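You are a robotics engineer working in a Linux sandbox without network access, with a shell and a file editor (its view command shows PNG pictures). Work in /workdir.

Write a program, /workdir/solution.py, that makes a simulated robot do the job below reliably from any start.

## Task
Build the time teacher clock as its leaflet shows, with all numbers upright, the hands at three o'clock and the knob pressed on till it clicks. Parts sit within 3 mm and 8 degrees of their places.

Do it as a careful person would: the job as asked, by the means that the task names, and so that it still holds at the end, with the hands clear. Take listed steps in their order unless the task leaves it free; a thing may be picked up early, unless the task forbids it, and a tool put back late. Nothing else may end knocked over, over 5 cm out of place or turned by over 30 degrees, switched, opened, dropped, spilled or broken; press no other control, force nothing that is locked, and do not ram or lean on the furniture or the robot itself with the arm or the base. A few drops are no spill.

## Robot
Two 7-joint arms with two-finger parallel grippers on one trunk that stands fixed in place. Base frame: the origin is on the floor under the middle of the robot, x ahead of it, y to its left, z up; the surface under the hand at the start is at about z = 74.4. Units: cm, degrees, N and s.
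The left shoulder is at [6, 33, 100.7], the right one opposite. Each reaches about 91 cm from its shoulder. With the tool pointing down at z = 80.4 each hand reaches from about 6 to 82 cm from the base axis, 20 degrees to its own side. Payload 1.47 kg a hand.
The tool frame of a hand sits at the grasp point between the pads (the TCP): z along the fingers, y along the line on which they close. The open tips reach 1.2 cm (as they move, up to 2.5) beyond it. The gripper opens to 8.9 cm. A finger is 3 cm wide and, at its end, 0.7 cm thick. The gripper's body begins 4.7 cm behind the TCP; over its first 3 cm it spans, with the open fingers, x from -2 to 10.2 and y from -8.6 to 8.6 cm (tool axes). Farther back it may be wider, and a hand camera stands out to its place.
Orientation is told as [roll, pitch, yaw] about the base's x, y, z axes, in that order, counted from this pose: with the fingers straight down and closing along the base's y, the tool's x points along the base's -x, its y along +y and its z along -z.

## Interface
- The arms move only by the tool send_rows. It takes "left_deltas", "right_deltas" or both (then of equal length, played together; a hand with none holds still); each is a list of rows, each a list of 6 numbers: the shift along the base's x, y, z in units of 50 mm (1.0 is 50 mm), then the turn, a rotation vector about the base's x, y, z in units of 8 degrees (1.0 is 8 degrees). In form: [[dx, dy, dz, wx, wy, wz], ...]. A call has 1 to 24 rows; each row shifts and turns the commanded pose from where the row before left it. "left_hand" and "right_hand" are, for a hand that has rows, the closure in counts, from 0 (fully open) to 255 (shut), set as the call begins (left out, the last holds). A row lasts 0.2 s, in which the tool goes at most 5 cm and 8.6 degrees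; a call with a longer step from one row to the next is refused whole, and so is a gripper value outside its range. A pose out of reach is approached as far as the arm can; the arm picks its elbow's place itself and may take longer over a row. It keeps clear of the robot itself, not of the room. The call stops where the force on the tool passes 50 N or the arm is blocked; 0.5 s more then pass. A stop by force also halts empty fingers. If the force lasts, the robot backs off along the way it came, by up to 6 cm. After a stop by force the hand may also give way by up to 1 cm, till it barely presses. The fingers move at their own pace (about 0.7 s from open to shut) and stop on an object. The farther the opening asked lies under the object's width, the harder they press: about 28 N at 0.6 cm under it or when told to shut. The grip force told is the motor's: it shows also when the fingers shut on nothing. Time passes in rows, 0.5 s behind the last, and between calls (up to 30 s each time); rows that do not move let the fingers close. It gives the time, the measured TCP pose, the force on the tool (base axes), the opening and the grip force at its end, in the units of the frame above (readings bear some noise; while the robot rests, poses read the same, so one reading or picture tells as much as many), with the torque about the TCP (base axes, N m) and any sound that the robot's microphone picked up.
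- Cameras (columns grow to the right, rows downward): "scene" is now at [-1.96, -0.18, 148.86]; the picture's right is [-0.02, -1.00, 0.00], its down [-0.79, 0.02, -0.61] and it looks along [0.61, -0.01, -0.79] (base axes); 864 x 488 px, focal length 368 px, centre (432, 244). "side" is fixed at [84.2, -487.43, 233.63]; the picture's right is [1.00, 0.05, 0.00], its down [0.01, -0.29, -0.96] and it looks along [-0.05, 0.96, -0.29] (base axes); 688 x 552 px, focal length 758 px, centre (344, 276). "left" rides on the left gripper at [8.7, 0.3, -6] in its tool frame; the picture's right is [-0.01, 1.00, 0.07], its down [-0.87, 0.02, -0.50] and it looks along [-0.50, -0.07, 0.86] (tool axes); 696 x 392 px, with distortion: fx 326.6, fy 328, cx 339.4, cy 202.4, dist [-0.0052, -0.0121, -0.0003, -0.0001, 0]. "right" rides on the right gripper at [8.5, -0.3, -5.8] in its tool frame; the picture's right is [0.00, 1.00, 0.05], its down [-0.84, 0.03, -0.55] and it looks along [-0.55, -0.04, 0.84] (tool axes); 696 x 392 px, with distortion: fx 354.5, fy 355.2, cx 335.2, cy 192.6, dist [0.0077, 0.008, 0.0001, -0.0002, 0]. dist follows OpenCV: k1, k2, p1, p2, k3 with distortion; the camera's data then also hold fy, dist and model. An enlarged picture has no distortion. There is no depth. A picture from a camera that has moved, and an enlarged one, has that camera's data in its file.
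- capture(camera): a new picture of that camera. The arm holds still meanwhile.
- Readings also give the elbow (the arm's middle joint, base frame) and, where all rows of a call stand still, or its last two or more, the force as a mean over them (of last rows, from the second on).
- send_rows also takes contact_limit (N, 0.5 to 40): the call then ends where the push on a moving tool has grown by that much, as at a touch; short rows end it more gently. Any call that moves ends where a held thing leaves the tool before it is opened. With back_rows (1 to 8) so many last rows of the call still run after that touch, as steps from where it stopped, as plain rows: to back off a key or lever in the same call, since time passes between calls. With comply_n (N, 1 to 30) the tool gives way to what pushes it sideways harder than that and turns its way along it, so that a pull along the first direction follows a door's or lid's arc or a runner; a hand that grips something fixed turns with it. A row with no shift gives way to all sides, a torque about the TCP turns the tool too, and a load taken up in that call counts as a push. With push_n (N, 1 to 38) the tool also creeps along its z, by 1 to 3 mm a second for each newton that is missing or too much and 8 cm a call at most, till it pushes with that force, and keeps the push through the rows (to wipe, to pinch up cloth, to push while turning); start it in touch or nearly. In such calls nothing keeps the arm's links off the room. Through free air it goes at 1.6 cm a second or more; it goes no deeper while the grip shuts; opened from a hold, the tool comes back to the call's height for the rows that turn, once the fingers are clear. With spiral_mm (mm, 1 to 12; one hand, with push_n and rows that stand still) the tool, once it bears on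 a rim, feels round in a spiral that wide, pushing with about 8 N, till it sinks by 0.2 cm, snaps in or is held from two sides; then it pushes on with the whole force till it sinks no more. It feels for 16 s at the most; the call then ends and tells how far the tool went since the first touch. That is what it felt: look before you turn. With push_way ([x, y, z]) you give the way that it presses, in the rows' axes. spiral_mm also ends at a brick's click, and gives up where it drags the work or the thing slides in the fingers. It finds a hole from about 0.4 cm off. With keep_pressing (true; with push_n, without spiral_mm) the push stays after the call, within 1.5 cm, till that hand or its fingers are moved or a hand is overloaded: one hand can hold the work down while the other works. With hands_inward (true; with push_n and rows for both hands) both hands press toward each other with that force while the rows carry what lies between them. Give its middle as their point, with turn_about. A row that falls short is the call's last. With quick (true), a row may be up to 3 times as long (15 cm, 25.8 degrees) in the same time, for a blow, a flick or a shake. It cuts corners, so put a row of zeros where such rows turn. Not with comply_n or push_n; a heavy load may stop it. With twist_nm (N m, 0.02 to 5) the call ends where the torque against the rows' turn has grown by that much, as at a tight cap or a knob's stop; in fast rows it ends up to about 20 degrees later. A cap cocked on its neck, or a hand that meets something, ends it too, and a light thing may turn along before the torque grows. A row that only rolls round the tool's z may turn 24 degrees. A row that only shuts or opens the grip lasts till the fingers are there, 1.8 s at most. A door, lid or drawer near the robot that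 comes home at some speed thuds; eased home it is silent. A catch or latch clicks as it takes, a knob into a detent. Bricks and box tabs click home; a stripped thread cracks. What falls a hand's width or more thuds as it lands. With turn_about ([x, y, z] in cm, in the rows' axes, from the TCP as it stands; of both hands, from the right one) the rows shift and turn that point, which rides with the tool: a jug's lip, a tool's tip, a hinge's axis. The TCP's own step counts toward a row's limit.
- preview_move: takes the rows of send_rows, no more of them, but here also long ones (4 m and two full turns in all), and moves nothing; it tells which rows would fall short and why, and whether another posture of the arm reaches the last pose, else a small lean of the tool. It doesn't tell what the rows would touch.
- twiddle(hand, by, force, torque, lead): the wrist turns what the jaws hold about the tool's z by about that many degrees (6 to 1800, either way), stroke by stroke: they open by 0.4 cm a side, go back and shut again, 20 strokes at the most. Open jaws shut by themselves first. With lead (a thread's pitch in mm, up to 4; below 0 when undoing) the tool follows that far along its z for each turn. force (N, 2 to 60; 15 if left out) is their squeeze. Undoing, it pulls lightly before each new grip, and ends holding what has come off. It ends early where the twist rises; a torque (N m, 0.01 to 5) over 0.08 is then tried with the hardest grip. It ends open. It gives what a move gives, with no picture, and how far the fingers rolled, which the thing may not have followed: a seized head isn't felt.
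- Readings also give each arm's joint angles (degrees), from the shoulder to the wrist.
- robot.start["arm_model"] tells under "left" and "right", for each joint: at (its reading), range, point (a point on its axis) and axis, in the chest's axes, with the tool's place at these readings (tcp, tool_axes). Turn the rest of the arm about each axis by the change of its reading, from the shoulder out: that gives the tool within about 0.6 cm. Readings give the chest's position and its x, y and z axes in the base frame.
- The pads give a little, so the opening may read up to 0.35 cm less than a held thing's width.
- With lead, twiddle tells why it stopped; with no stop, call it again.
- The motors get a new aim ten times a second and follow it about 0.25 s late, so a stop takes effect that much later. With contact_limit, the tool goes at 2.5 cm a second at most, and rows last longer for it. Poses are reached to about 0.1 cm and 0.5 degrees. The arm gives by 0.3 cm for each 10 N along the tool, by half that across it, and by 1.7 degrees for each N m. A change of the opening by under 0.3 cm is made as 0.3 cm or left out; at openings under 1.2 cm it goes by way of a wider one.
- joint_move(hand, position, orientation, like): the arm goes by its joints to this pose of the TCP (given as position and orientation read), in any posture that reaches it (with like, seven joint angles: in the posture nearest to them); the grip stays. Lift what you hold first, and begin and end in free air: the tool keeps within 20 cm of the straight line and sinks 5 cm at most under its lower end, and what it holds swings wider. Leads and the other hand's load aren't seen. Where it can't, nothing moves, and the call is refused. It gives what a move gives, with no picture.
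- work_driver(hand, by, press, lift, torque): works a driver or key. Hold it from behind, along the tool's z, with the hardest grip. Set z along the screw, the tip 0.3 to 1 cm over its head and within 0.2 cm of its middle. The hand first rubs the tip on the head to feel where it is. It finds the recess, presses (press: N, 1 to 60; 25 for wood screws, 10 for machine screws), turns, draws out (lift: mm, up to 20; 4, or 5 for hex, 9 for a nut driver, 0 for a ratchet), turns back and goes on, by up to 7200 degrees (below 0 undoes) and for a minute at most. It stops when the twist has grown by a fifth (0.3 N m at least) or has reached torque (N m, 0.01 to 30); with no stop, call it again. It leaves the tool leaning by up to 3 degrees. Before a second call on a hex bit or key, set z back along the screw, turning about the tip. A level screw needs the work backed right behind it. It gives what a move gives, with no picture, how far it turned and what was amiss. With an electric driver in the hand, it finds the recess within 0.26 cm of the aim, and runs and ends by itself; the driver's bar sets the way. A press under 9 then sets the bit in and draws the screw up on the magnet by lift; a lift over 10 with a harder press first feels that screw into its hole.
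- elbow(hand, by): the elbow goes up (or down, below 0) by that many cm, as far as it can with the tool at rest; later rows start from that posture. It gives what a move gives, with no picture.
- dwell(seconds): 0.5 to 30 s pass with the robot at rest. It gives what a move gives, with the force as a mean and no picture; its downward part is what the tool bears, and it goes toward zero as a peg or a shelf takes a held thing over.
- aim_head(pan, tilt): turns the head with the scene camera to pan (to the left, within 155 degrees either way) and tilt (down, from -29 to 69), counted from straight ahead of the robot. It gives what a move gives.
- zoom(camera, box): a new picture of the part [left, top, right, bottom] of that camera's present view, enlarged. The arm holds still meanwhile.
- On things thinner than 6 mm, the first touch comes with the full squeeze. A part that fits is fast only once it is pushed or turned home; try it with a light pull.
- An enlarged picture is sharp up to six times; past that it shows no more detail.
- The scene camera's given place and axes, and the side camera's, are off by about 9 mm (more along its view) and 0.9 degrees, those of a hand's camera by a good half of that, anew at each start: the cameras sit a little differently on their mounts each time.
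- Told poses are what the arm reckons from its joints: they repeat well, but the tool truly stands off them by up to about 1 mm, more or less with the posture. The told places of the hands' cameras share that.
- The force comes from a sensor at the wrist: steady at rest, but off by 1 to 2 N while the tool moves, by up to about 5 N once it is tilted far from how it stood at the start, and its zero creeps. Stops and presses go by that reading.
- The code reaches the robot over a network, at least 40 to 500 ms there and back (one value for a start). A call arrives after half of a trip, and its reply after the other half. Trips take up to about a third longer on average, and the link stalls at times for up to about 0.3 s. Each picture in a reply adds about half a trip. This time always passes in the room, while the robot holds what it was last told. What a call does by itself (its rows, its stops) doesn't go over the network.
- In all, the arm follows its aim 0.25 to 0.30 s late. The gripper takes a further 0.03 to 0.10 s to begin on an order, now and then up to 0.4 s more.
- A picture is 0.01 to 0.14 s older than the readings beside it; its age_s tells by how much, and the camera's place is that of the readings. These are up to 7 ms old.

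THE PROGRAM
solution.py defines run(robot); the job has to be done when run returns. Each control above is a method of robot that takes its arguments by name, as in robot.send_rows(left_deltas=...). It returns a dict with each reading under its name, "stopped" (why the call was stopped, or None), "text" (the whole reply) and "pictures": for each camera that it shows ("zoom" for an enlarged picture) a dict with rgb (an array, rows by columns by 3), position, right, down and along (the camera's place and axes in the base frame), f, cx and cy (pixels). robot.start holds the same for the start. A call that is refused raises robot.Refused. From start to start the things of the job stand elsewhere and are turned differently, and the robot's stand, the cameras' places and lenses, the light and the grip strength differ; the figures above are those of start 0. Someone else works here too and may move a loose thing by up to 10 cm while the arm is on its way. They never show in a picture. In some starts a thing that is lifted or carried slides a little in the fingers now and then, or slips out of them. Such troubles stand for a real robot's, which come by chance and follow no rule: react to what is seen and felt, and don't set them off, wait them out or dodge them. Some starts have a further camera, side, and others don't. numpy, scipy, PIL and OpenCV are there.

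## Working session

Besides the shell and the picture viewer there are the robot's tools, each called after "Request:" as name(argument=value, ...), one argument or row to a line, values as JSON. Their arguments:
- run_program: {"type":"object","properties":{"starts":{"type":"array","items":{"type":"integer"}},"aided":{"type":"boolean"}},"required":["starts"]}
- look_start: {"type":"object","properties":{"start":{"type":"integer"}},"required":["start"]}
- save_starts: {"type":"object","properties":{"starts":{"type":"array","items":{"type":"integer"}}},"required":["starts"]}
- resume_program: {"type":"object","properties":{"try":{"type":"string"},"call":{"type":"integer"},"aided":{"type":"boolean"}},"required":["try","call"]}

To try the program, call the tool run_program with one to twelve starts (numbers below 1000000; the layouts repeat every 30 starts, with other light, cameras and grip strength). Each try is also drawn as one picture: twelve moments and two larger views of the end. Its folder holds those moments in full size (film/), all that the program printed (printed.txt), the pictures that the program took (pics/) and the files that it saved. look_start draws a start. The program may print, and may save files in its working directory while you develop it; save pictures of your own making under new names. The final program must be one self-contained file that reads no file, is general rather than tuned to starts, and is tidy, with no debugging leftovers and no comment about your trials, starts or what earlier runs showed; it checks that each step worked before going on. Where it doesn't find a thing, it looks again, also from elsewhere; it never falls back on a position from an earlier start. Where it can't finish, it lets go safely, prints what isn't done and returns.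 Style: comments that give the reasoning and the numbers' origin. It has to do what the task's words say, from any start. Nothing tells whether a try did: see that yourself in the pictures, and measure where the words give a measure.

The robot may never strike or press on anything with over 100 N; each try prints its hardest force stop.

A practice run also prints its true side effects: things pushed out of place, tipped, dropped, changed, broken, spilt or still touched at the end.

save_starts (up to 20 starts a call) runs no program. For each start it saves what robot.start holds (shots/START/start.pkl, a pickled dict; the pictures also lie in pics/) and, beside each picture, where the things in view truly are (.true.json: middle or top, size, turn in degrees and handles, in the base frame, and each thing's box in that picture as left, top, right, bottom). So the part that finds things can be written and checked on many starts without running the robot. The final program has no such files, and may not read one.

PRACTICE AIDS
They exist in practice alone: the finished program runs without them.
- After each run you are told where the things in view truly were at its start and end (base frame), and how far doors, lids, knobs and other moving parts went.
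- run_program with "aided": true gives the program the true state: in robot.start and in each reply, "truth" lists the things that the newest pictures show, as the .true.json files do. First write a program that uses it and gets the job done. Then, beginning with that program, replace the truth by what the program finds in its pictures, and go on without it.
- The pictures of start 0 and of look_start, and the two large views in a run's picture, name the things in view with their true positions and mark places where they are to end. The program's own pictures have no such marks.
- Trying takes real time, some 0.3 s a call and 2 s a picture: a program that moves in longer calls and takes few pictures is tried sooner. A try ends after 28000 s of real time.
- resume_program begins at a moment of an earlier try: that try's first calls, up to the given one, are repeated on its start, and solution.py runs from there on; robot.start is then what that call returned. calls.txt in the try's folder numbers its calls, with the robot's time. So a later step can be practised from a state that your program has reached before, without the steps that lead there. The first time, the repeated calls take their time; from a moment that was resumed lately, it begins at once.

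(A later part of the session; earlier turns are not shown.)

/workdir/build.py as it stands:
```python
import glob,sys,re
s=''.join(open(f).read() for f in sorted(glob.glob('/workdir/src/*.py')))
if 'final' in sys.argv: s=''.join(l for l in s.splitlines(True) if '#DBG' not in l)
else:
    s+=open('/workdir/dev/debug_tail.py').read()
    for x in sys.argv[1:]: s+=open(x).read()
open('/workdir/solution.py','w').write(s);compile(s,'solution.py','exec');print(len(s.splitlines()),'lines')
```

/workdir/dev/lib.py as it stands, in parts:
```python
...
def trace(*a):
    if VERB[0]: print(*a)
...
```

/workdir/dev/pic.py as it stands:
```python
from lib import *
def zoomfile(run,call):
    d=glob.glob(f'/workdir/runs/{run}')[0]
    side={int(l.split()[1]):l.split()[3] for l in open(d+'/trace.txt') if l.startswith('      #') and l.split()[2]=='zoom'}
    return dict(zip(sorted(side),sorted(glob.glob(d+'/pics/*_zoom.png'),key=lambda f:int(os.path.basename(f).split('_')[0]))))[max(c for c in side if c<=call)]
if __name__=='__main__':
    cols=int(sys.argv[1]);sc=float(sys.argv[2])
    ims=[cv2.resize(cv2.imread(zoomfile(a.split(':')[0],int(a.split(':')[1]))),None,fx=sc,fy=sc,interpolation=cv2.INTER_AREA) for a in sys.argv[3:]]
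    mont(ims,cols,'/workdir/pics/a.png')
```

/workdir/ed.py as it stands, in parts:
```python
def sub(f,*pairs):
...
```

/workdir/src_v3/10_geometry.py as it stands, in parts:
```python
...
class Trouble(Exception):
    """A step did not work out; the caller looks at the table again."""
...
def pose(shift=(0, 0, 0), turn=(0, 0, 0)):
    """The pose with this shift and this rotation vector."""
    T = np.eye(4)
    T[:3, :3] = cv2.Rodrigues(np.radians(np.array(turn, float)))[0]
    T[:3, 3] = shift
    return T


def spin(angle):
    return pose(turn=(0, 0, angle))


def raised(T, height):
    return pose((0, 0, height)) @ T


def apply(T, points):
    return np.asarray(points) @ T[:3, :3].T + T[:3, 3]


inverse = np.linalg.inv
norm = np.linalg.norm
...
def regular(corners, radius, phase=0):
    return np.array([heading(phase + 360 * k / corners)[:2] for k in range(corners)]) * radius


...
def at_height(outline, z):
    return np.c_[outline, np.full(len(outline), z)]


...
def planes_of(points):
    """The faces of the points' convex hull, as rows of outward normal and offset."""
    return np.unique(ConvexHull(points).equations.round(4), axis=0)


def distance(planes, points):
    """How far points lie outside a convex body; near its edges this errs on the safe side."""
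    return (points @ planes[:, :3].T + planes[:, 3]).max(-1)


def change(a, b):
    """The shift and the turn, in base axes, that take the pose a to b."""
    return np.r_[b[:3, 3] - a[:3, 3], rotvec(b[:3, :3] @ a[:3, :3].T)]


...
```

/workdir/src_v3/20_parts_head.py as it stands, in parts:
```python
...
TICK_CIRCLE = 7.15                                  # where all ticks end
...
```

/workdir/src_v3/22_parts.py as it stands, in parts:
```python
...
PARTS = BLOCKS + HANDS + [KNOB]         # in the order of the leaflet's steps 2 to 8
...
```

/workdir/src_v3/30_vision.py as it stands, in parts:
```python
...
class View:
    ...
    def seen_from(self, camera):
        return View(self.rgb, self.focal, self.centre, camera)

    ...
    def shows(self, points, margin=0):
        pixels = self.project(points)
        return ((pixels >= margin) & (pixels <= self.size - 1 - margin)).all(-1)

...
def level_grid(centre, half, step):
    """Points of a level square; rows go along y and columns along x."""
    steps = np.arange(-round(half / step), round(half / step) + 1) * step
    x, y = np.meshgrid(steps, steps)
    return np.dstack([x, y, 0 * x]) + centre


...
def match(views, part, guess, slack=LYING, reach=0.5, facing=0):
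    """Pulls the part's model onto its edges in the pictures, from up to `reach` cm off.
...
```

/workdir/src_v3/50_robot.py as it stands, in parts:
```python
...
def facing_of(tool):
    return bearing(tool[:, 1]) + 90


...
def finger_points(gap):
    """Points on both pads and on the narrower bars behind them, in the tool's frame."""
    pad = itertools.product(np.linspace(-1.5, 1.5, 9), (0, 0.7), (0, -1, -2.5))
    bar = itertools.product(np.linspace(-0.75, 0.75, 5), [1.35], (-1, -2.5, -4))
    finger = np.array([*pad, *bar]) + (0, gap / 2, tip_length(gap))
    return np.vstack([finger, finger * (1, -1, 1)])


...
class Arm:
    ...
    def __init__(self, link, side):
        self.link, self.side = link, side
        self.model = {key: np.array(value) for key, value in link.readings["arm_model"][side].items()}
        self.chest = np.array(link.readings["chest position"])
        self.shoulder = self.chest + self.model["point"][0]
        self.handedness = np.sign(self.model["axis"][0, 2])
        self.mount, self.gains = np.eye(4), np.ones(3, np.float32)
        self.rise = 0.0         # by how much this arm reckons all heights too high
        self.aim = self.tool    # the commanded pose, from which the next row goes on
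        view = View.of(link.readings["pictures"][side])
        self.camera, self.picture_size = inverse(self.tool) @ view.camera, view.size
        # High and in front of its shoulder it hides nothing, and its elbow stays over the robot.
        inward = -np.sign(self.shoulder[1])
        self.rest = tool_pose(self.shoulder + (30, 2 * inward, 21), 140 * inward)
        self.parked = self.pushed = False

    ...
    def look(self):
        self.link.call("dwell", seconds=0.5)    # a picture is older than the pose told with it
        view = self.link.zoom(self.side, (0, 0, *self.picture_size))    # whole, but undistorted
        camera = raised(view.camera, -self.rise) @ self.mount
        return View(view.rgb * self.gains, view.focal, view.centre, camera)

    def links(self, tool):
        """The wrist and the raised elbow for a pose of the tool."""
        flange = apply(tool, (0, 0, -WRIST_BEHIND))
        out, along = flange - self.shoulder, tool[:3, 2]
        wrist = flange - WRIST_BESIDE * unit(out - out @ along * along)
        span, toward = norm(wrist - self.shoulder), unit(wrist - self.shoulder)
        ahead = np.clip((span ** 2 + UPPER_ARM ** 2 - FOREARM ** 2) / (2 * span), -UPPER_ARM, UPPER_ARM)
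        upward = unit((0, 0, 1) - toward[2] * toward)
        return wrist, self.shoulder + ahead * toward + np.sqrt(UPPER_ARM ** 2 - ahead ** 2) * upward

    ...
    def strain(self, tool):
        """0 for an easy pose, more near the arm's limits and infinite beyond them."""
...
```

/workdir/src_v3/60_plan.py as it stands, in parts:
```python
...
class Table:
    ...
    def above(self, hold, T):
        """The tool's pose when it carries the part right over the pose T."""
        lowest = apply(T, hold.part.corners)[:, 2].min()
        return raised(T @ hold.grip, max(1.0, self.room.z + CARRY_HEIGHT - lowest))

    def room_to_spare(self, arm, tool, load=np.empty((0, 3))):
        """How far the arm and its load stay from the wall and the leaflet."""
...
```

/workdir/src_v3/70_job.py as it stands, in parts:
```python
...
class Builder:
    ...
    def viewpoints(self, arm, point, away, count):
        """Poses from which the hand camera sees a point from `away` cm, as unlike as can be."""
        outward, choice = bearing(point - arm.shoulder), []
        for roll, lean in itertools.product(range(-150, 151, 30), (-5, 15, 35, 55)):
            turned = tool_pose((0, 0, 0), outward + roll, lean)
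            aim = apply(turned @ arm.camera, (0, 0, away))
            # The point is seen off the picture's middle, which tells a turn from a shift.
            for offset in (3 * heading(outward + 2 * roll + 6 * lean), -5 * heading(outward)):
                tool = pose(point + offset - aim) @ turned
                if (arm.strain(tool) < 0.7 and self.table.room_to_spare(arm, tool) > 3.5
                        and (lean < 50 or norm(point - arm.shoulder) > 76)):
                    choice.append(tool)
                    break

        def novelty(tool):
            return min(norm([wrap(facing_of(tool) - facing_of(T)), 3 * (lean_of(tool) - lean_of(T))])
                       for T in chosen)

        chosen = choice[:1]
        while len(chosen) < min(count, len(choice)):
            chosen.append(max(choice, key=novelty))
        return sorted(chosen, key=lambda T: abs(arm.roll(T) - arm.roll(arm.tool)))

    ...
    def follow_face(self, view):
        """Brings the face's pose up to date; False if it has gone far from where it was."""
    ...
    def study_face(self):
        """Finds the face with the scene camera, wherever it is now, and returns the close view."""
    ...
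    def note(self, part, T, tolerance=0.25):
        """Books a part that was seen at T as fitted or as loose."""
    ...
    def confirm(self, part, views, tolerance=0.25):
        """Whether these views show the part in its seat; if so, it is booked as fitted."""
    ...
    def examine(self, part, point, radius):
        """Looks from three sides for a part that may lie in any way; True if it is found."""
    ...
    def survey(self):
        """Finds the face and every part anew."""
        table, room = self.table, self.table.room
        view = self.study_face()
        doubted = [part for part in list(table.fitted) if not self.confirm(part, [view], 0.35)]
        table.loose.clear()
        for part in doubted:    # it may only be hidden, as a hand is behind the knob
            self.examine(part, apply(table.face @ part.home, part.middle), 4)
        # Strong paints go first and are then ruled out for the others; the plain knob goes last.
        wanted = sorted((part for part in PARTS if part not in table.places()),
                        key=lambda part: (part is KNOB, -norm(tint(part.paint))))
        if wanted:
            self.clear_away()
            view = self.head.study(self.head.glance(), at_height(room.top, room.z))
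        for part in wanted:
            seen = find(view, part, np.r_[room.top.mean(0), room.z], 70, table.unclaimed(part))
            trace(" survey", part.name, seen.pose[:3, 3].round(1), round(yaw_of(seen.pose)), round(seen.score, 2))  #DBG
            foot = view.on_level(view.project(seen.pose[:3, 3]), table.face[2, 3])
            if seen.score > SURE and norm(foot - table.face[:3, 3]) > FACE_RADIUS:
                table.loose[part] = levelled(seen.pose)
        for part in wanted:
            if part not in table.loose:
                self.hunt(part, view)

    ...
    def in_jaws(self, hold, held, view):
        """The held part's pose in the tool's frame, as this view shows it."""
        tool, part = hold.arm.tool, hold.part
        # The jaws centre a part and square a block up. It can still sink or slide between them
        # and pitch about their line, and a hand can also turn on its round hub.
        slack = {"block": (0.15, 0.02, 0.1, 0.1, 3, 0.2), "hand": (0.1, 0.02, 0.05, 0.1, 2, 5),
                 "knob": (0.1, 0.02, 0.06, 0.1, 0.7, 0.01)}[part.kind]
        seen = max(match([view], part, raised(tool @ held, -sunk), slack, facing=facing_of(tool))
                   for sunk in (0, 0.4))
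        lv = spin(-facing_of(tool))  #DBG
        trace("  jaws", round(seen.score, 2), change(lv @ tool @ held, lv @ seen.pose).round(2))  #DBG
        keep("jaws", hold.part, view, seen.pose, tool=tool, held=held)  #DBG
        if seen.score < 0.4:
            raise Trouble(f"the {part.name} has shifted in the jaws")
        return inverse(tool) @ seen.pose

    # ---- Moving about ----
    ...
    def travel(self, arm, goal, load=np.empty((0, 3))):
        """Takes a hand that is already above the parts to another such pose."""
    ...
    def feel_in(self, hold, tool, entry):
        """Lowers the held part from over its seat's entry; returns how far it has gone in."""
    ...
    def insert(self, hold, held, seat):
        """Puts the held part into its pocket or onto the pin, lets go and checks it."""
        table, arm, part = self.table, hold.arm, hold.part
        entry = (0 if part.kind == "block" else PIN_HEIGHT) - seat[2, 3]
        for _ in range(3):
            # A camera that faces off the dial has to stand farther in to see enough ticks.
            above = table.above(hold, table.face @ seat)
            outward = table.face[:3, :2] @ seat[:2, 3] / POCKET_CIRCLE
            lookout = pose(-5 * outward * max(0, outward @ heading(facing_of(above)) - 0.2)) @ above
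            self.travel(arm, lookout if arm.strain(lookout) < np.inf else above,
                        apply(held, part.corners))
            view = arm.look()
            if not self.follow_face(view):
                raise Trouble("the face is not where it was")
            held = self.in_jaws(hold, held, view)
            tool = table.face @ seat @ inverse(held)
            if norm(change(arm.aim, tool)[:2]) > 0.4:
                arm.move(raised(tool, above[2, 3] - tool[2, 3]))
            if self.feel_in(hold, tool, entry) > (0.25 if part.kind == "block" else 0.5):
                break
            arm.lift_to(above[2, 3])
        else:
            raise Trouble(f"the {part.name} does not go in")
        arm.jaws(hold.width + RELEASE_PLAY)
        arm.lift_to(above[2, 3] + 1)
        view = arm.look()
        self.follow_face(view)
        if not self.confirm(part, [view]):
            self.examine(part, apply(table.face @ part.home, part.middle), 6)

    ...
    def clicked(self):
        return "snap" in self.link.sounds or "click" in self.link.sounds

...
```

View /workdir/pics/a.png

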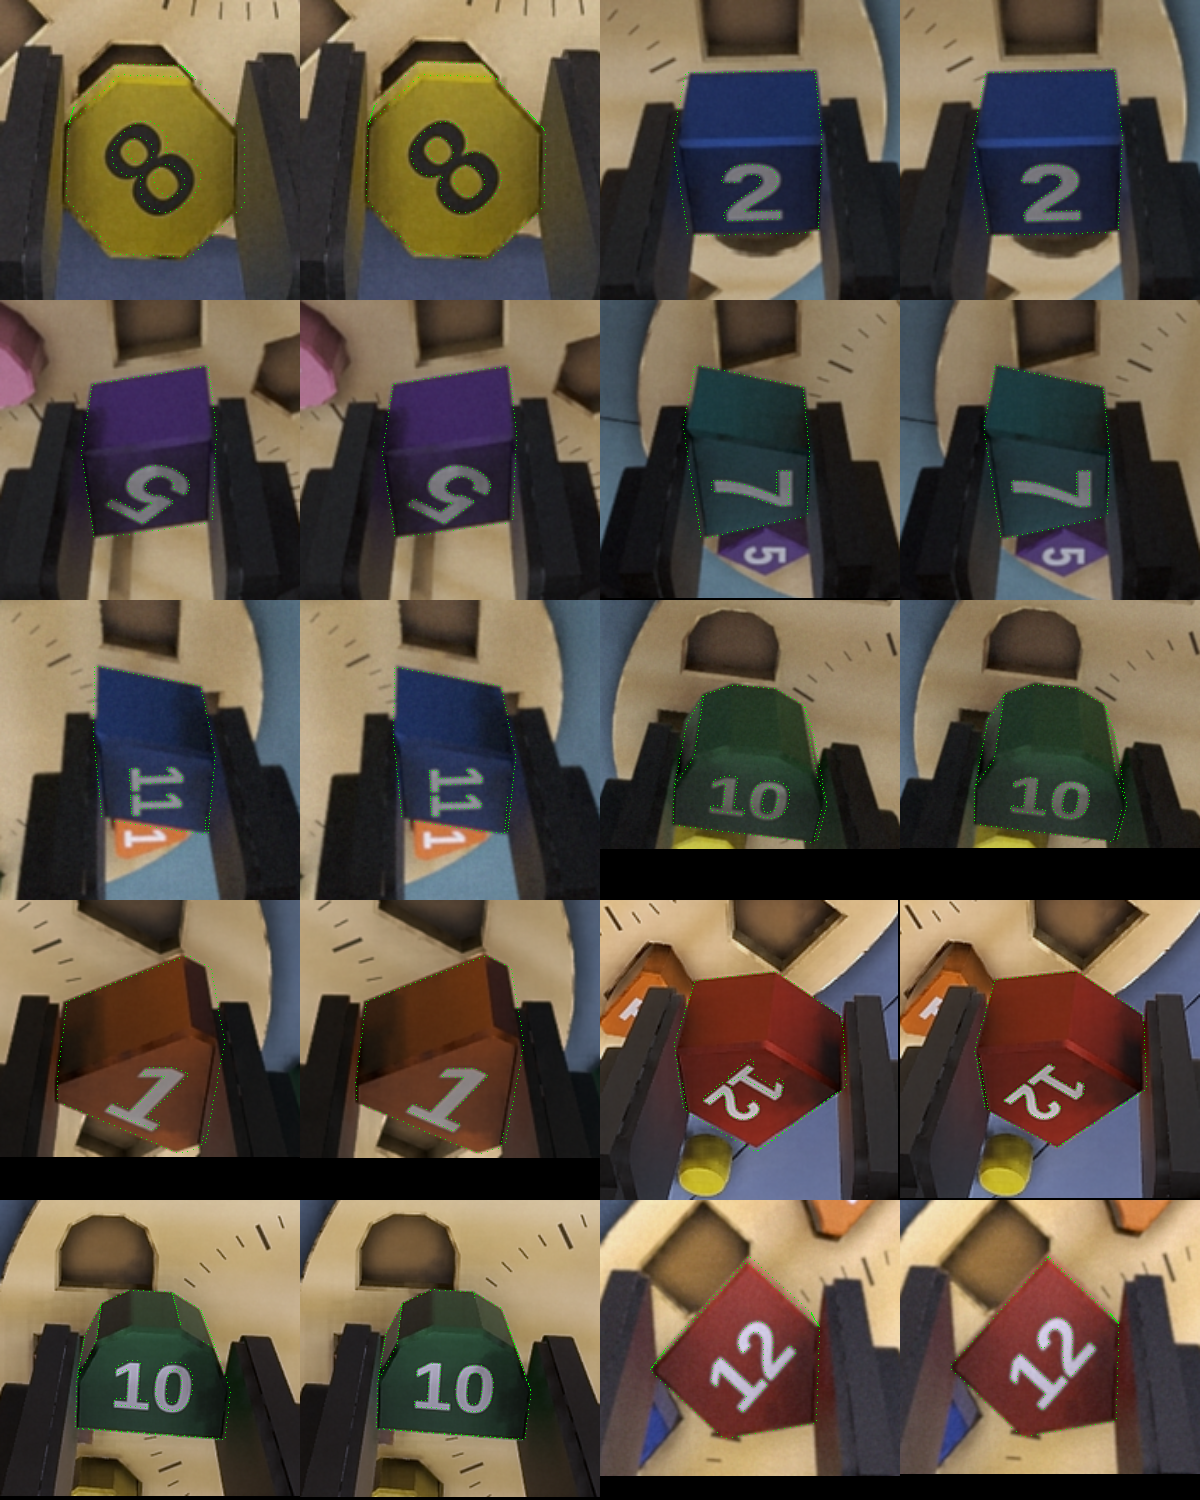

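```bash
cd /workdir && cat ed.py && cat > /tmp/e.py <<'E'
import sys;sys.path.insert(0,'/workdir')
from ed import sub
sub('50',
'''        self.camera, self.picture_size = inverse(self.tool) @ view.camera, view.size
''','''        self.lens = view.seen_from(inverse(self.tool) @ view.camera)    # in the tool's frame
''',
'''(0, 0, *self.picture_size))    # whole''','''(0, 0, *self.lens.size))    # whole''',
'''    def links(self, tool):
''','''    def sees(self, tool, points, load):
        """Which points the camera would show past the fingers and what they hold."""
        near = np.vstack([finger_points(self.gap), load])
        shadow = planes_of(np.vstack([near, near + 9 * (near - self.lens.eye)]))
        points = apply(inverse(tool), points)
        return self.lens.shows(points, 20) & (distance(shadow, points) > 0.8)

    def links(self, tool):
''')
sub('70',
'turned @ arm.camera','turned @ arm.lens.camera',
('''        # The jaws centre a part and square''','''        lv = spin('''),
'''        # The jaws centre a part and square a block up; only a hand can turn, on its round hub.
        # One view can hardly tell a sinking from a shift or a pitch. Weight only makes a part
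        # sink, so the other two are only believed where they fit much better.
        turn, facing = 5 if part.kind == "hand" else 0.1, facing_of(tool)
        seen = max(match([view], part, raised(tool @ held, -sunk),
                         (0.01, 0.02, 0.3, 0.1, 0.1, turn), facing=facing) for sunk in (0, 0.4))
        pitched = match([view], part, seen.pose, (0.15, 0.02, 0.15, 0.1, 3, turn), facing=facing)
        if pitched.score > seen.score + 0.2:
            seen = pitched
''',
'''        if seen.score < 0.4:
            raise Trouble(f"the {part.name} has shifted in the jaws")
        return inverse(tool) @ seen.pose
''','''        if max(seen, pitched).score < 0.35:
            raise Trouble(f"the {part.name} has shifted in the jaws")
        return inverse(tool) @ seen.pose

    def look_at_face(self, arm, near, load):
        """Goes where the camera sees many ticks, close to the pose `near`; returns the view."""
        table, rated = self.table, []
        ticks = apply(table.face, at_height(regular(60, TICK_CIRCLE - 0.4), 0))
        least = min(2, table.room_to_spare(arm, near, load))
        for shift in level_grid(0, 9, 3).reshape(-1, 3):
            tool = pose(shift) @ near
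            if arm.strain(tool) < np.inf and table.room_to_spare(arm, tool, load) >= least:
                rated.append((arm.sees(tool, ticks, load).sum(), norm(shift), tool))
        # Some 24 ticks give the pose well. The second try goes for as many as can be had.
        for enough in (24, 60) if rated else ():
            self.travel(arm, max(rated, key=lambda way: min(way[0], enough) - way[1])[2], load)
            view = arm.look()
            trace("  lookout", change(near, arm.tool)[:2].round(), arm.sees(arm.tool, ticks, load).sum())  #DBG
            if self.follow_face(view):
                return view
        raise Trouble("the face is not where it was")
''',
('''            # A camera that faces off the dial''','''            held = self.in_jaws('''),
'''            above = table.above(hold, table.face @ seat)
            view = self.look_at_face(arm, above, apply(held, part.corners))
''',
'''        view = self.study_face()
        doubted = [part for part in list(table.fitted) if not self.confirm(part, [view], 0.35)]
        table.loose.clear()
        for part in doubted:    # it may only be hidden, as a hand is behind the knob
            self.examine(part, apply(table.face @ part.home, part.middle), 4)
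''','''        view, seats = self.study_face(), dict(table.fitted)
        table.loose.clear()
        for part in [part for part in PARTS[::-1] if part in seats]:
            if not self.confirm(part, [view], 0.35):    # it may only be hidden
                self.examine(part, apply(table.face @ part.home, part.middle), 4)
            # Nothing comes off the pin past a part above it, or once the knob has clicked.
            capped = self.clicked() or set(PARTS[PARTS.index(part):]) & set(table.fitted)
            if part.kind != "block" and part not in table.fitted and capped:
                self.note(part, table.face @ seats[part])
''')
E
python3 /tmp/e.py && sed -n '/def in_jaws/,/def look_at_face/p' src/70_job.py && sed -n '/def insert/,/def fit/p' src/70_job.py
```

```text
def sub(f,*pairs):
    import glob
    f=glob.glob(f'/workdir/src/{f}*')[0];s=open(f).read()
    for a,b in zip(pairs[::2],pairs[1::2]):
        try:
            if isinstance(a,tuple):
                i=s.index(a[0]);j=s.index(a[1],i+1) if a[1] else len(s);s=s[:i]+b+s[j:]
            else:
                s.index(a);s=s.replace(a,b)
        except ValueError: print('NOT FOUND',repr(a)[:150])
    open(f,'w').write(s)
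    def in_jaws(self, hold, held, view):
        """The held part's pose in the tool's frame, as this view shows it."""
        tool, part = hold.arm.tool, hold.part
        # The jaws centre a part and square a block up; only a hand can turn, on its round hub.
        # One view can hardly tell a sinking from a shift or a pitch. Weight only makes a part
        # sink, so the other two are only believed where they fit much better.
        turn, facing = 5 if part.kind == "hand" else 0.1, facing_of(tool)
        seen = max(match([view], part, raised(tool @ held, -sunk),
                         (0.01, 0.02, 0.3, 0.1, 0.1, turn), facing=facing) for sunk in (0, 0.4))
        pitched = match([view], part, seen.pose, (0.15, 0.02, 0.15, 0.1, 3, turn), facing=facing)
        if pitched.score > seen.score + 0.2:
            seen = pitched
        lv = spin(-facing_of(tool))  #DBG
        trace("  jaws", round(seen.score, 2), change(lv @ tool @ held, lv @ seen.pose).round(2))  #DBG
        keep("jaws", hold.part, view, seen.pose, tool=tool, held=held)  #DBG
        if max(seen, pitched).score < 0.35:
            raise Trouble(f"the {part.name} has shifted in the jaws")
        return inverse(tool) @ seen.pose

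    def look_at_face(self, arm, near, load):
    def insert(self, hold, held, seat):
        """Puts the held part into its pocket or onto the pin, lets go and checks it."""
        table, arm, part = self.table, hold.arm, hold.part
        entry = (0 if part.kind == "block" else PIN_HEIGHT) - seat[2, 3]
        for _ in range(3):
            above = table.above(hold, table.face @ seat)
            view = self.look_at_face(arm, above, apply(held, part.corners))
            held = self.in_jaws(hold, held, view)
            tool = table.face @ seat @ inverse(held)
            if norm(change(arm.aim, tool)[:2]) > 0.4:
                arm.move(raised(tool, above[2, 3] - tool[2, 3]))
            if self.feel_in(hold, tool, entry) > (0.25 if part.kind == "block" else 0.5):
                break
            arm.lift_to(above[2, 3])
        else:
            raise Trouble(f"the {part.name} does not go in")
        arm.jaws(hold.width + RELEASE_PLAY)
        arm.lift_to(above[2, 3] + 1)
        view = arm.look()
        self.follow_face(view)
        if not self.confirm(part, [view]):
            self.examine(part, apply(table.face @ part.home, part.middle), 6)

    def fit(self, part):
```

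```bash
cd /workdir && cat > /tmp/e.py <<'E'
import sys;sys.path.insert(0,'/workdir')
from ed import sub
sub('70',
'''            if self.feel_in(hold, tool, entry) > (0.25 if part.kind == "block" else 0.5):
                break
''','''            depth = self.feel_in(hold, tool, entry)
            if depth > (0.25 if part.kind == "block" else 0.5):     # past the chamfers
                break
''',
'''        if not self.confirm(part, [view]):
            self.examine(part, apply(table.face @ part.home, part.middle), 6)
''','''        # A part that was let go above its seat may have cocked, which one view can miss.
        if depth < entry - 0.3 or not self.confirm(part, [view]):
            self.examine(part, apply(table.face @ part.home, part.middle), 6)
''')
E
python3 /tmp/e.py && python3 build.py; cat dev/sum.py
```

```text
1916 lines
import sys,re,glob
import numpy as np
def nums(l): return [float(x) for x in re.findall(r'-?\d+\.\d*(?:e-?\d+)?|-?\d+',l)]
for d in sorted(sum([glob.glob(f'/workdir/runs/{a}') for a in sys.argv[1:]],[]),key=lambda d:(d.split('_')[0],int(d.split('start')[1]))):
    print('==',d.split('/')[-1]);cur='';call=0;out=[];mf=0;lows={}
    for l in open(d+'/trace.txt'):
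        t=re.sub(r' +',' ',l.strip()).replace('[ ','[').replace(' ]',']').replace('array','')
        if l.startswith('      #'):
            call=int(t.split()[1])
            m=re.search(r' F (\[.*?\])',t)
            if m and cur!='centre knob':
                f=np.linalg.norm(eval(m[1]))
                if f>14: out.append(f'#{call} FORCE {f:.0f}')
            if 'heard' in t and 'snap' not in t or 'refused' in t: out.append(f'#{call} '+t[-110:])
            continue
        if re.match(r'(number|short|long|centre)',l): cur=t;continue
        n=nums(t);show=True
        if t.startswith('face'): show=len(n)==5 and (np.hypot(n[1],n[2])>.35 or abs(n[4])>1.5 or n[0]<14)
        elif t.startswith('cal '): show=False
        elif t.startswith('calibrated'): show=n[-1]>.6
        elif t.startswith('survey'): show=n[-1]<.62
        elif t.startswith('confirm'): show=(.2<n[-4]<.55 and cur) or (n[-4]>.3 and cur and (np.hypot(n[-3],n[-2])>.2 or abs(n[-1])>3.5 and 'knob' not in t))
        elif t.startswith('plan'): show='RESCUE' in t
        elif t.startswith('look'): show=n[0]<.75 or np.hypot(n[1],n[2])>.6
        elif t.startswith('grip'): show=abs(n[0]-n[1])>.15
        elif t.startswith('jaws'): show=n[0]<.55 or max(map(abs,n[1:4]))>.17 or max(map(abs,n[4:]))>3
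        elif t.startswith('sunk'): show=n[2]>.3
        elif t.startswith('touch'): show=not -.4<n[0]<-.1
        elif t.startswith('press'): show='snap' in t
        if show: out.append(f'#{call} {cur.split()[1] if cur[:1]=="n" else cur[:5]}: '+re.sub(r'(?<!\d)0\.','.',t).replace('number ','').replace(' block','')[:170])
    print('\n'.join(out))
```

Request:
run_program(
  starts=[3,11,6,14,16,17,18,19],
)

```text
start 3: the program ran to its end; ended at 1289 s after 744 calls; force stops 0; side effects: none; picture: runs/019_start3/film.png
truly, at the start (base frame, cm): wooden clock face middle [68.0, 3.2, 76.0], turned -110.0 degrees; number one block middle [73.5, 27.6, 74.5], turned -68.0 degrees; number two block middle [67.1, 42.0, 74.5], turned -86.0 degrees; number three block middle [55.9, -25.1, 74.5], turned 145.0 degrees; number four block middle [70.0, 35.8, 74.5], turned -127.0 degrees; number five block middle [57.5, 31.5, 74.5], turned -127.0 degrees; number six block middle [73.4, -37.2, 74.5], turned 65.0 degrees; number seven block middle [57.6, -13.7, 74.5], turned 161.0 degrees; number eight block middle [46.4, 18.0, 74.5], turned -60.0 degrees; number nine block middle [45.4, -3.8, 74.5], turned -177.0 degrees; number ten block middle [36.4, 21.6, 74.5], turned 77.0 degrees; number eleven block middle [75.0, -24.8, 74.5], turned -168.0 degrees; number twelve block middle [72.6, -13.1, 74.5], turned 70.0 degrees; short clock hand middle [60.6, -33.5, 73.9], turned -157.0 degrees; long clock hand middle [50.2, 35.3, 73.9], turned 20.0 degrees; centre knob middle [80.9, 34.8, 74.4], turned -69.0 degrees
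truly, at the end (base frame, cm): wooden clock face middle [68.1, 3.2, 76.0], turned -110.0 degrees; number one block middle [74.5, -4.5, 75.7], turned -110.0 degrees; number two block middle [69.8, -6.5, 75.7], turned -111.0 degrees; number three block middle [64.9, -6.0, 75.7], turned -111.0 degrees; number four block middle [60.5, -3.2, 75.7], turned -110.0 degrees; number five block middle [58.4, 1.5, 75.7], turned -110.0 degrees; number six block middle [58.9, 6.5, 75.7], turned -109.0 degrees; number seven block middle [61.9, 10.7, 75.7], turned -110.0 degrees; number eight block middle [66.4, 12.8, 75.7], turned -110.0 degrees; number nine block middle [71.5, 12.4, 75.7], turned -110.0 degrees; number ten block middle [75.7, 9.4, 75.7], turned -110.0 degrees; number eleven block middle [77.8, 4.9, 75.7], turned -110.0 degrees; number twelve block middle [77.1, -0.1, 75.7], turned -110.0 degrees; short clock hand middle [67.5, 1.6, 75.9], turned 159.0 degrees; long clock hand middle [70.7, 2.2, 76.9], turned -110.0 degrees; centre knob middle [68.1, 3.2, 78.5], turned -172.0 degrees
The clock is built: all parts are seen in their places and the knob has clicked.
cpu 176 calls 744

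start 11: the program ran to its end; ended at 531 s after 349 calls; force stops 0; side effects: none; picture: runs/019_start11/film.png
truly, at the start (base frame, cm): wooden clock face middle [66.1, -8.0, 77.5], turned -98.0 degrees; number one block middle [76.8, -31.1, 76.0], turned -127.0 degrees; number two block middle [79.4, -44.2, 76.0], turned 5.0 degrees; number three block middle [46.7, 19.8, 76.0], turned -105.0 degrees; number four block middle [48.2, -37.2, 76.0], turned 49.0 degrees; number five block middle [42.8, 7.6, 76.0], turned -25.0 degrees; number six block middle [70.0, 31.2, 76.0], turned -60.0 degrees; number seven block middle [44.8, -6.9, 76.0], turned 162.0 degrees; number eight block middle [76.5, 29.6, 76.0], turned 116.0 degrees; number nine block middle [51.0, 12.8, 76.0], turned -172.0 degrees; number ten block middle [81.1, -35.6, 76.0], turned -94.0 degrees; number eleven block middle [53.9, -29.4, 76.0], turned 64.0 degrees; number twelve block middle [61.1, 14.2, 76.0], turned 177.0 degrees; short clock hand middle [54.2, 22.7, 75.4], turned 118.0 degrees; long clock hand middle [68.0, -25.3, 75.4], turned 61.0 degrees; centre knob middle [63.2, 17.9, 75.8], turned -24.0 degrees
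truly, at the end (base frame, cm): wooden clock face middle [66.1, -8.0, 77.5], turned -98.0 degrees; number one block middle [74.0, -14.0, 77.2], turned -98.0 degrees; number two block middle [69.8, -17.1, 77.2], turned -98.0 degrees; number three block middle [64.9, -17.7, 77.2], turned -98.0 degrees; number four block middle [60.0, -15.7, 77.2], turned -98.0 degrees; number five block middle [56.9, -11.6, 77.2], turned -98.0 degrees; number six block middle [56.4, -6.5, 77.2], turned -99.0 degrees; number seven block middle [58.4, -1.9, 77.2], turned -98.0 degrees; number eight block middle [62.5, 1.1, 77.2], turned -98.0 degrees; number nine block middle [67.5, 1.7, 77.2], turned -99.0 degrees; number ten block middle [72.2, -0.3, 77.2], turned -99.0 degrees; number eleven block middle [75.3, -4.4, 77.2], turned -98.0 degrees; number twelve block middle [75.6, -9.4, 77.2], turned -98.0 degrees; short clock hand middle [65.8, -9.7, 77.4], turned 169.0 degrees; long clock hand middle [68.9, -8.4, 78.3], turned -98.0 degrees; centre knob middle [66.1, -8.0, 79.9], turned -74.0 degrees
The clock is built: all parts are seen in their places and the knob has clicked.
cpu 20 calls 349

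start 6: the program ran to its end; ended at 536 s after 365 calls; force stops 0; side effects: none; picture: runs/019_start6/film.png
truly, at the start (base frame, cm): wooden clock face middle [60.5, -3.2, 76.5], turned -81.0 degrees; number one block middle [35.6, 25.4, 75.0], turned 105.0 degrees; number two block middle [63.8, -33.2, 75.0], turned 109.0 degrees; number three block middle [66.6, -18.5, 75.0], turned 115.0 degrees; number four block middle [64.3, 24.7, 75.0], turned -116.0 degrees; number five block middle [41.6, 9.5, 75.0], turned -45.0 degrees; number six block middle [74.2, -25.2, 75.0], turned 65.0 degrees; number seven block middle [61.4, -39.4, 75.0], turned -167.0 degrees; number eight block middle [47.2, 15.4, 75.0], turned -18.0 degrees; number nine block middle [50.5, -21.3, 75.0], turned -73.0 degrees; number ten block middle [53.9, 15.2, 75.0], turned 114.0 degrees; number eleven block middle [61.6, -20.3, 75.0], turned 121.0 degrees; number twelve block middle [41.4, 0.6, 75.0], turned -89.0 degrees; short clock hand middle [50.2, 30.0, 74.4], turned -62.0 degrees; long clock hand middle [45.2, -37.7, 74.4], turned 57.0 degrees; centre knob middle [60.8, 37.6, 74.8], turned -41.0 degrees
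truly, at the end (base frame, cm): wooden clock face middle [60.5, -3.2, 76.5], turned -81.0 degrees; number one block middle [69.9, -6.7, 76.2], turned -81.0 degrees; number two block middle [66.7, -10.9, 76.2], turned -81.0 degrees; number three block middle [62.2, -12.9, 76.2], turned -82.0 degrees; number four block middle [57.0, -12.4, 76.2], turned -81.0 degrees; number five block middle [52.9, -9.5, 76.2], turned -81.0 degrees; number six block middle [50.8, -4.8, 76.2], turned -80.0 degrees; number seven block middle [51.3, 0.3, 76.2], turned -80.0 degrees; number eight block middle [54.3, 4.4, 76.2], turned -81.0 degrees; number nine block middle [59.0, 6.4, 76.2], turned -81.0 degrees; number ten block middle [64.0, 5.9, 76.2], turned -82.0 degrees; number eleven block middle [68.1, 3.0, 76.2], turned -81.0 degrees; number twelve block middle [70.0, -1.7, 76.2], turned -81.0 degrees; short clock hand middle [60.8, -4.9, 76.4], turned -171.0 degrees; long clock hand middle [63.2, -2.8, 77.3], turned -81.0 degrees; centre knob middle [60.5, -3.2, 78.9], turned -140.0 degrees
The clock is built: all parts are seen in their places and the knob has clicked.
cpu 21 calls 365

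start 14: the program ran to its end; ended at 591 s after 392 calls; force stops 0; side effects: none; picture: runs/019_start14/film.png
truly, at the start (base frame, cm): wooden clock face middle [62.1, 2.1, 76.7], turned -77.0 degrees; number one block middle [50.4, 19.6, 75.2], turned -115.0 degrees; number two block middle [42.9, 32.0, 75.2], turned -15.0 degrees; number three block middle [54.3, -29.7, 75.2], turned 103.0 degrees; number four block middle [46.9, -15.4, 75.2], turned -117.0 degrees; number five block middle [55.8, 34.3, 75.2], turned -50.0 degrees; number six block middle [58.3, -19.9, 75.2], turned 10.0 degrees; number seven block middle [45.1, -37.3, 75.2], turned 111.0 degrees; number eight block middle [72.3, -12.8, 75.2], turned -70.0 degrees; number nine block middle [78.1, -19.3, 75.2], turned 33.0 degrees; number ten block middle [63.6, 41.1, 75.2], turned 105.0 degrees; number eleven block middle [41.0, 14.2, 75.2], turned 5.0 degrees; number twelve block middle [51.7, 29.4, 75.2], turned 78.0 degrees; short clock hand middle [53.4, 46.4, 74.6], turned -155.0 degrees; long clock hand middle [73.2, -23.4, 74.6], turned 158.0 degrees; centre knob middle [77.0, 25.3, 75.1], turned 88.0 degrees
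truly, at the end (base frame, cm): wooden clock face middle [62.1, 2.1, 76.7], turned -77.0 degrees; number one block middle [71.8, -0.6, 76.4], turned -77.0 degrees; number two block middle [68.9, -4.9, 76.4], turned -77.0 degrees; number three block middle [64.5, -7.3, 76.4], turned -77.0 degrees; number four block middle [59.3, -7.3, 76.4], turned -77.0 degrees; number five block middle [54.9, -4.7, 76.4], turned -76.0 degrees; number six block middle [52.6, -0.2, 76.4], turned -76.0 degrees; number seven block middle [52.7, 4.9, 76.4], turned -76.0 degrees; number eight block middle [55.3, 9.3, 76.4], turned -76.0 degrees; number nine block middle [59.7, 11.7, 76.4], turned -76.0 degrees; number ten block middle [64.9, 11.5, 76.4], turned -76.0 degrees; number eleven block middle [69.3, 8.8, 76.4], turned -77.0 degrees; number twelve block middle [71.4, 4.3, 76.4], turned -77.0 degrees; short clock hand middle [62.4, 0.5, 76.6], turned -170.0 degrees; long clock hand middle [64.8, 2.7, 77.6], turned -78.0 degrees; centre knob middle [62.1, 2.1, 79.1], turned 12.0 degrees
The clock is built: all parts are seen in their places and the knob has clicked.
cpu 24 calls 392

start 16: the program ran to its end; ended at 532 s after 352 calls; force stops 0; side effects: none; picture: runs/019_start16/film.png
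truly, at the start (base frame, cm): wooden clock face middle [40.0, -10.4, 76.0], turned -169.0 degrees; number one block middle [70.8, 29.0, 74.5], turned -122.0 degrees; number two block middle [39.3, -38.2, 74.5], turned -148.0 degrees; number three block middle [67.4, -14.6, 74.5], turned -11.0 degrees; number four block middle [69.4, 9.3, 74.5], turned 20.0 degrees; number five block middle [49.7, -45.9, 74.5], turned 61.0 degrees; number six block middle [47.8, -25.9, 74.5], turned -142.0 degrees; number seven block middle [61.6, -30.9, 74.5], turned -170.0 degrees; number eight block middle [59.4, 20.7, 74.5], turned -26.0 degrees; number nine block middle [70.2, -24.1, 74.5], turned 149.0 degrees; number ten block middle [76.1, 15.8, 74.5], turned 65.0 degrees; number eleven block middle [45.0, 16.5, 74.5], turned -144.0 degrees; number twelve block middle [64.9, 21.2, 74.5], turned -161.0 degrees; short clock hand middle [50.9, 24.9, 73.9], turned -142.0 degrees; long clock hand middle [53.4, -37.9, 73.9], turned 144.0 degrees; centre knob middle [37.0, 19.5, 74.3], turned -54.0 degrees
truly, at the end (base frame, cm): wooden clock face middle [40.0, -10.4, 76.0], turned -169.0 degrees; number one block middle [36.9, -20.0, 75.7], turned -169.0 degrees; number two block middle [32.7, -17.0, 75.7], turned -169.0 degrees; number three block middle [30.4, -12.6, 75.7], turned -169.0 degrees; number four block middle [30.7, -7.4, 75.7], turned -169.0 degrees; number five block middle [33.6, -3.0, 75.7], turned -168.0 degrees; number six block middle [38.2, -0.8, 75.7], turned -169.0 degrees; number seven block middle [43.1, -1.1, 75.7], turned -169.0 degrees; number eight block middle [47.5, -3.9, 75.7], turned -169.0 degrees; number nine block middle [49.7, -8.5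, 75.7], turned -169.0 degrees; number ten block middle [49.4, -13.6, 75.7], turned -168.0 degrees; number eleven block middle [46.5, -17.8, 75.7], turned -169.0 degrees; number twelve block middle [41.9, -19.9, 75.7], turned -169.0 degrees; short clock hand middle [38.4, -10.8, 75.9], turned 102.0 degrees; long clock hand middle [40.6, -13.2, 76.8], turned -168.0 degrees; centre knob middle [40.0, -10.4, 78.4], turned 114.0 degrees
The clock is built: all parts are seen in their places and the knob has clicked.
cpu 21 calls 352

start 17: the program ran to its end; ended at 582 s after 369 calls; force stops 0; side effects: none; picture: runs/019_start17/film.png
truly, at the start (base frame, cm): wooden clock face middle [63.7, 5.8, 76.1], turned -77.0 degrees; number one block middle [57.9, -21.0, 74.6], turned 74.0 degrees; number two block middle [53.9, 19.7, 74.6], turned 102.0 degrees; number three block middle [74.6, -13.7, 74.6], turned 7.0 degrees; number four block middle [56.3, 36.8, 74.6], turned 87.0 degrees; number five block middle [60.9, 28.3, 74.6], turned -161.0 degrees; number six block middle [56.2, -16.8, 74.6], turned -144.0 degrees; number seven block middle [37.9, -21.4, 74.6], turned 15.0 degrees; number eight block middle [70.1, -26.1, 74.6], turned -30.0 degrees; number nine block middle [61.9, -12.0, 74.6], turned 106.0 degrees; number ten block middle [42.8, 10.9, 74.6], turned 40.0 degrees; number eleven block middle [65.9, 22.6, 74.6], turned 109.0 degrees; number twelve block middle [46.2, 25.8, 74.6], turned -111.0 degrees; short clock hand middle [42.0, 34.4, 74.0], turned 79.0 degrees; long clock hand middle [67.5, -38.7, 74.0], turned -134.0 degrees; centre knob middle [36.7, 4.6, 74.4], turned -17.0 degrees
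truly, at the end (base frame, cm): wooden clock face middle [63.7, 5.8, 76.1], turned -77.0 degrees; number one block middle [73.4, 3.0, 75.8], turned -77.0 degrees; number two block middle [70.4, -1.4, 75.8], turned -77.0 degrees; number three block middle [66.1, -3.7, 75.8], turned -77.0 degrees; number four block middle [60.9, -3.7, 75.8], turned -76.0 degrees; number five block middle [56.6, -0.9, 75.8], turned -77.0 degrees; number six block middle [54.2, 3.5, 75.8], turned -77.0 degrees; number seven block middle [54.3, 8.6, 75.8], turned -77.0 degrees; number eight block middle [57.1, 12.9, 75.8], turned -77.0 degrees; number nine block middle [61.6, 15.3, 75.8], turned -77.0 degrees; number ten block middle [66.6, 15.1, 75.8], turned -77.0 degrees; number eleven block middle [70.9, 12.5, 75.8], turned -77.0 degrees; number twelve block middle [73.1, 8.0, 75.8], turned -77.0 degrees; short clock hand middle [64.1, 4.1, 76.0], turned -167.0 degrees; long clock hand middle [66.4, 6.4, 76.9], turned -77.0 degrees; centre knob middle [63.7, 5.8, 78.5], turned -139.0 degrees
The clock is built: all parts are seen in their places and the knob has clicked.
cpu 21 calls 369

start 18: the program ran to its end; ended at 566 s after 362 calls; force stops 0; side effects: none; picture: runs/019_start18/film.png
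truly, at the start (base frame, cm): wooden clock face middle [58.2, 5.2, 77.4], turned -172.0 degrees; number one block middle [59.5, 36.2, 75.9], turned -156.0 degrees; number two block middle [80.7, 32.8, 75.9], turned -177.0 degrees; number three block middle [55.3, 44.6, 75.9], turned 109.0 degrees; number four block middle [58.0, -27.8, 75.9], turned 124.0 degrees; number five block middle [53.7, -18.8, 75.9], turned -7.0 degrees; number six block middle [41.5, -31.2, 75.9], turned 85.0 degrees; number seven block middle [55.5, 26.0, 75.9], turned -100.0 degrees; number eight block middle [76.2, 22.3, 75.9], turned 44.0 degrees; number nine block middle [48.9, -12.7, 75.9], turned -96.0 degrees; number ten block middle [83.8, 20.2, 75.9], turned 78.0 degrees; number eleven block middle [67.8, -34.6, 75.9], turned 94.0 degrees; number twelve block middle [40.3, 35.9, 75.9], turned 137.0 degrees; short clock hand middle [52.9, -43.1, 75.3], turned 60.0 degrees; long clock hand middle [63.8, 31.0, 75.3], turned -50.0 degrees; centre knob middle [58.8, -18.6, 75.8], turned -32.0 degrees
truly, at the end (base frame, cm): wooden clock face middle [58.2, 5.3, 77.4], turned -172.0 degrees; number one block middle [54.6, -4.0, 77.1], turned -172.0 degrees; number two block middle [50.4, -0.8, 77.1], turned -172.0 degrees; number three block middle [48.5, 3.8, 77.1], turned -173.0 degrees; number four block middle [49.1, 8.9, 77.1], turned -172.0 degrees; number five block middle [52.2, 13.1, 77.1], turned -172.0 degrees; number six block middle [57.0, 15.0, 77.1], turned -172.0 degrees; number seven block middle [61.9, 14.3, 77.1], turned -172.0 degrees; number eight block middle [66.1, 11.2, 77.1], turned -172.0 degrees; number nine block middle [68.0, 6.6, 77.1], turned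 -172.0 degrees; number ten block middle [67.4, 1.5, 77.1], turned -172.0 degrees; number eleven block middle [64.3, -2.5, 77.1], turned -173.0 degrees; number twelve block middle [59.6, -4.2, 77.1], turned -173.0 degrees; short clock hand middle [56.5, 5.1, 77.3], turned 97.0 degrees; long clock hand middle [58.6, 2.5, 78.3], turned -172.0 degrees; centre knob middle [58.2, 5.3, 79.8], turned 148.0 degrees
The clock is built: all parts are seen in their places and the knob has clicked.
cpu 21 calls 362

start 19: the program ran to its end; ended at 802 s after 552 calls; force stops 0; side effects: none; picture: runs/019_start19/film.png
truly, at the start (base frame, cm): wooden clock face middle [66.2, 4.5, 77.3], turned 78.0 degrees; number one block middle [42.4, -5.1, 75.8], turned 51.0 degrees; number two block middle [76.5, -26.6, 75.8], turned -80.0 degrees; number three block middle [70.1, -27.6, 75.8], turned 3.0 degrees; number four block middle [48.4, -16.5, 75.8], turned 1.0 degrees; number five block middle [66.7, 41.2, 75.8], turned -120.0 degrees; number six block middle [72.4, -17.4, 75.8], turned 98.0 degrees; number seven block middle [54.3, 32.5, 75.8], turned -176.0 degrees; number eight block middle [70.6, 36.6, 75.8], turned 125.0 degrees; number nine block middle [53.0, 26.6, 75.8], turned -6.0 degrees; number ten block middle [47.5, -37.2, 75.8], turned 139.0 degrees; number eleven block middle [75.7, 28.8, 75.8], turned -16.0 degrees; number twelve block middle [46.0, 34.3, 75.8], turned 38.0 degrees; short clock hand middle [57.3, -14.6, 75.2], turned 11.0 degrees; long clock hand middle [40.9, 14.1, 75.2], turned 61.0 degrees; centre knob middle [65.0, -39.9, 75.6], turned 54.0 degrees
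truly, at the end (base frame, cm): wooden clock face middle [66.2, 4.5, 77.3], turned 78.0 degrees; number one block middle [58.6, 11.1, 77.0], turned 77.0 degrees; number two block middle [63.2, 13.8, 77.0], turned 78.0 degrees; number three block middle [68.1, 14.1, 77.0], turned 78.0 degrees; number four block middle [72.8, 11.8, 77.0], turned 78.0 degrees; number five block middle [75.6, 7.5, 77.0], turned 78.0 degrees; number six block middle [75.7, 2.4, 77.0], turned 78.0 degrees; number seven block middle [73.4, -2.1, 77.0], turned 78.0 degrees; number eight block middle [69.2, -4.9, 77.0], turned 78.0 degrees; number nine block middle [64.1, -5.1, 77.0], turned 78.0 degrees; number ten block middle [59.6, -2.7, 77.0], turned 78.0 degrees; number eleven block middle [56.9, 1.4, 77.0], turned 78.0 degrees; number twelve block middle [56.8, 6.6, 77.0], turned 78.0 degrees; short clock hand middle [66.6, 6.1, 77.2], turned -13.0 degrees; long clock hand middle [63.4, 5.1, 78.2], turned -102.0 degrees; centre knob middle [66.2, 4.5, 79.7], turned 68.0 degrees
The clock is built: all parts are seen in their places and the knob has clicked.
cpu 45 calls 552
```

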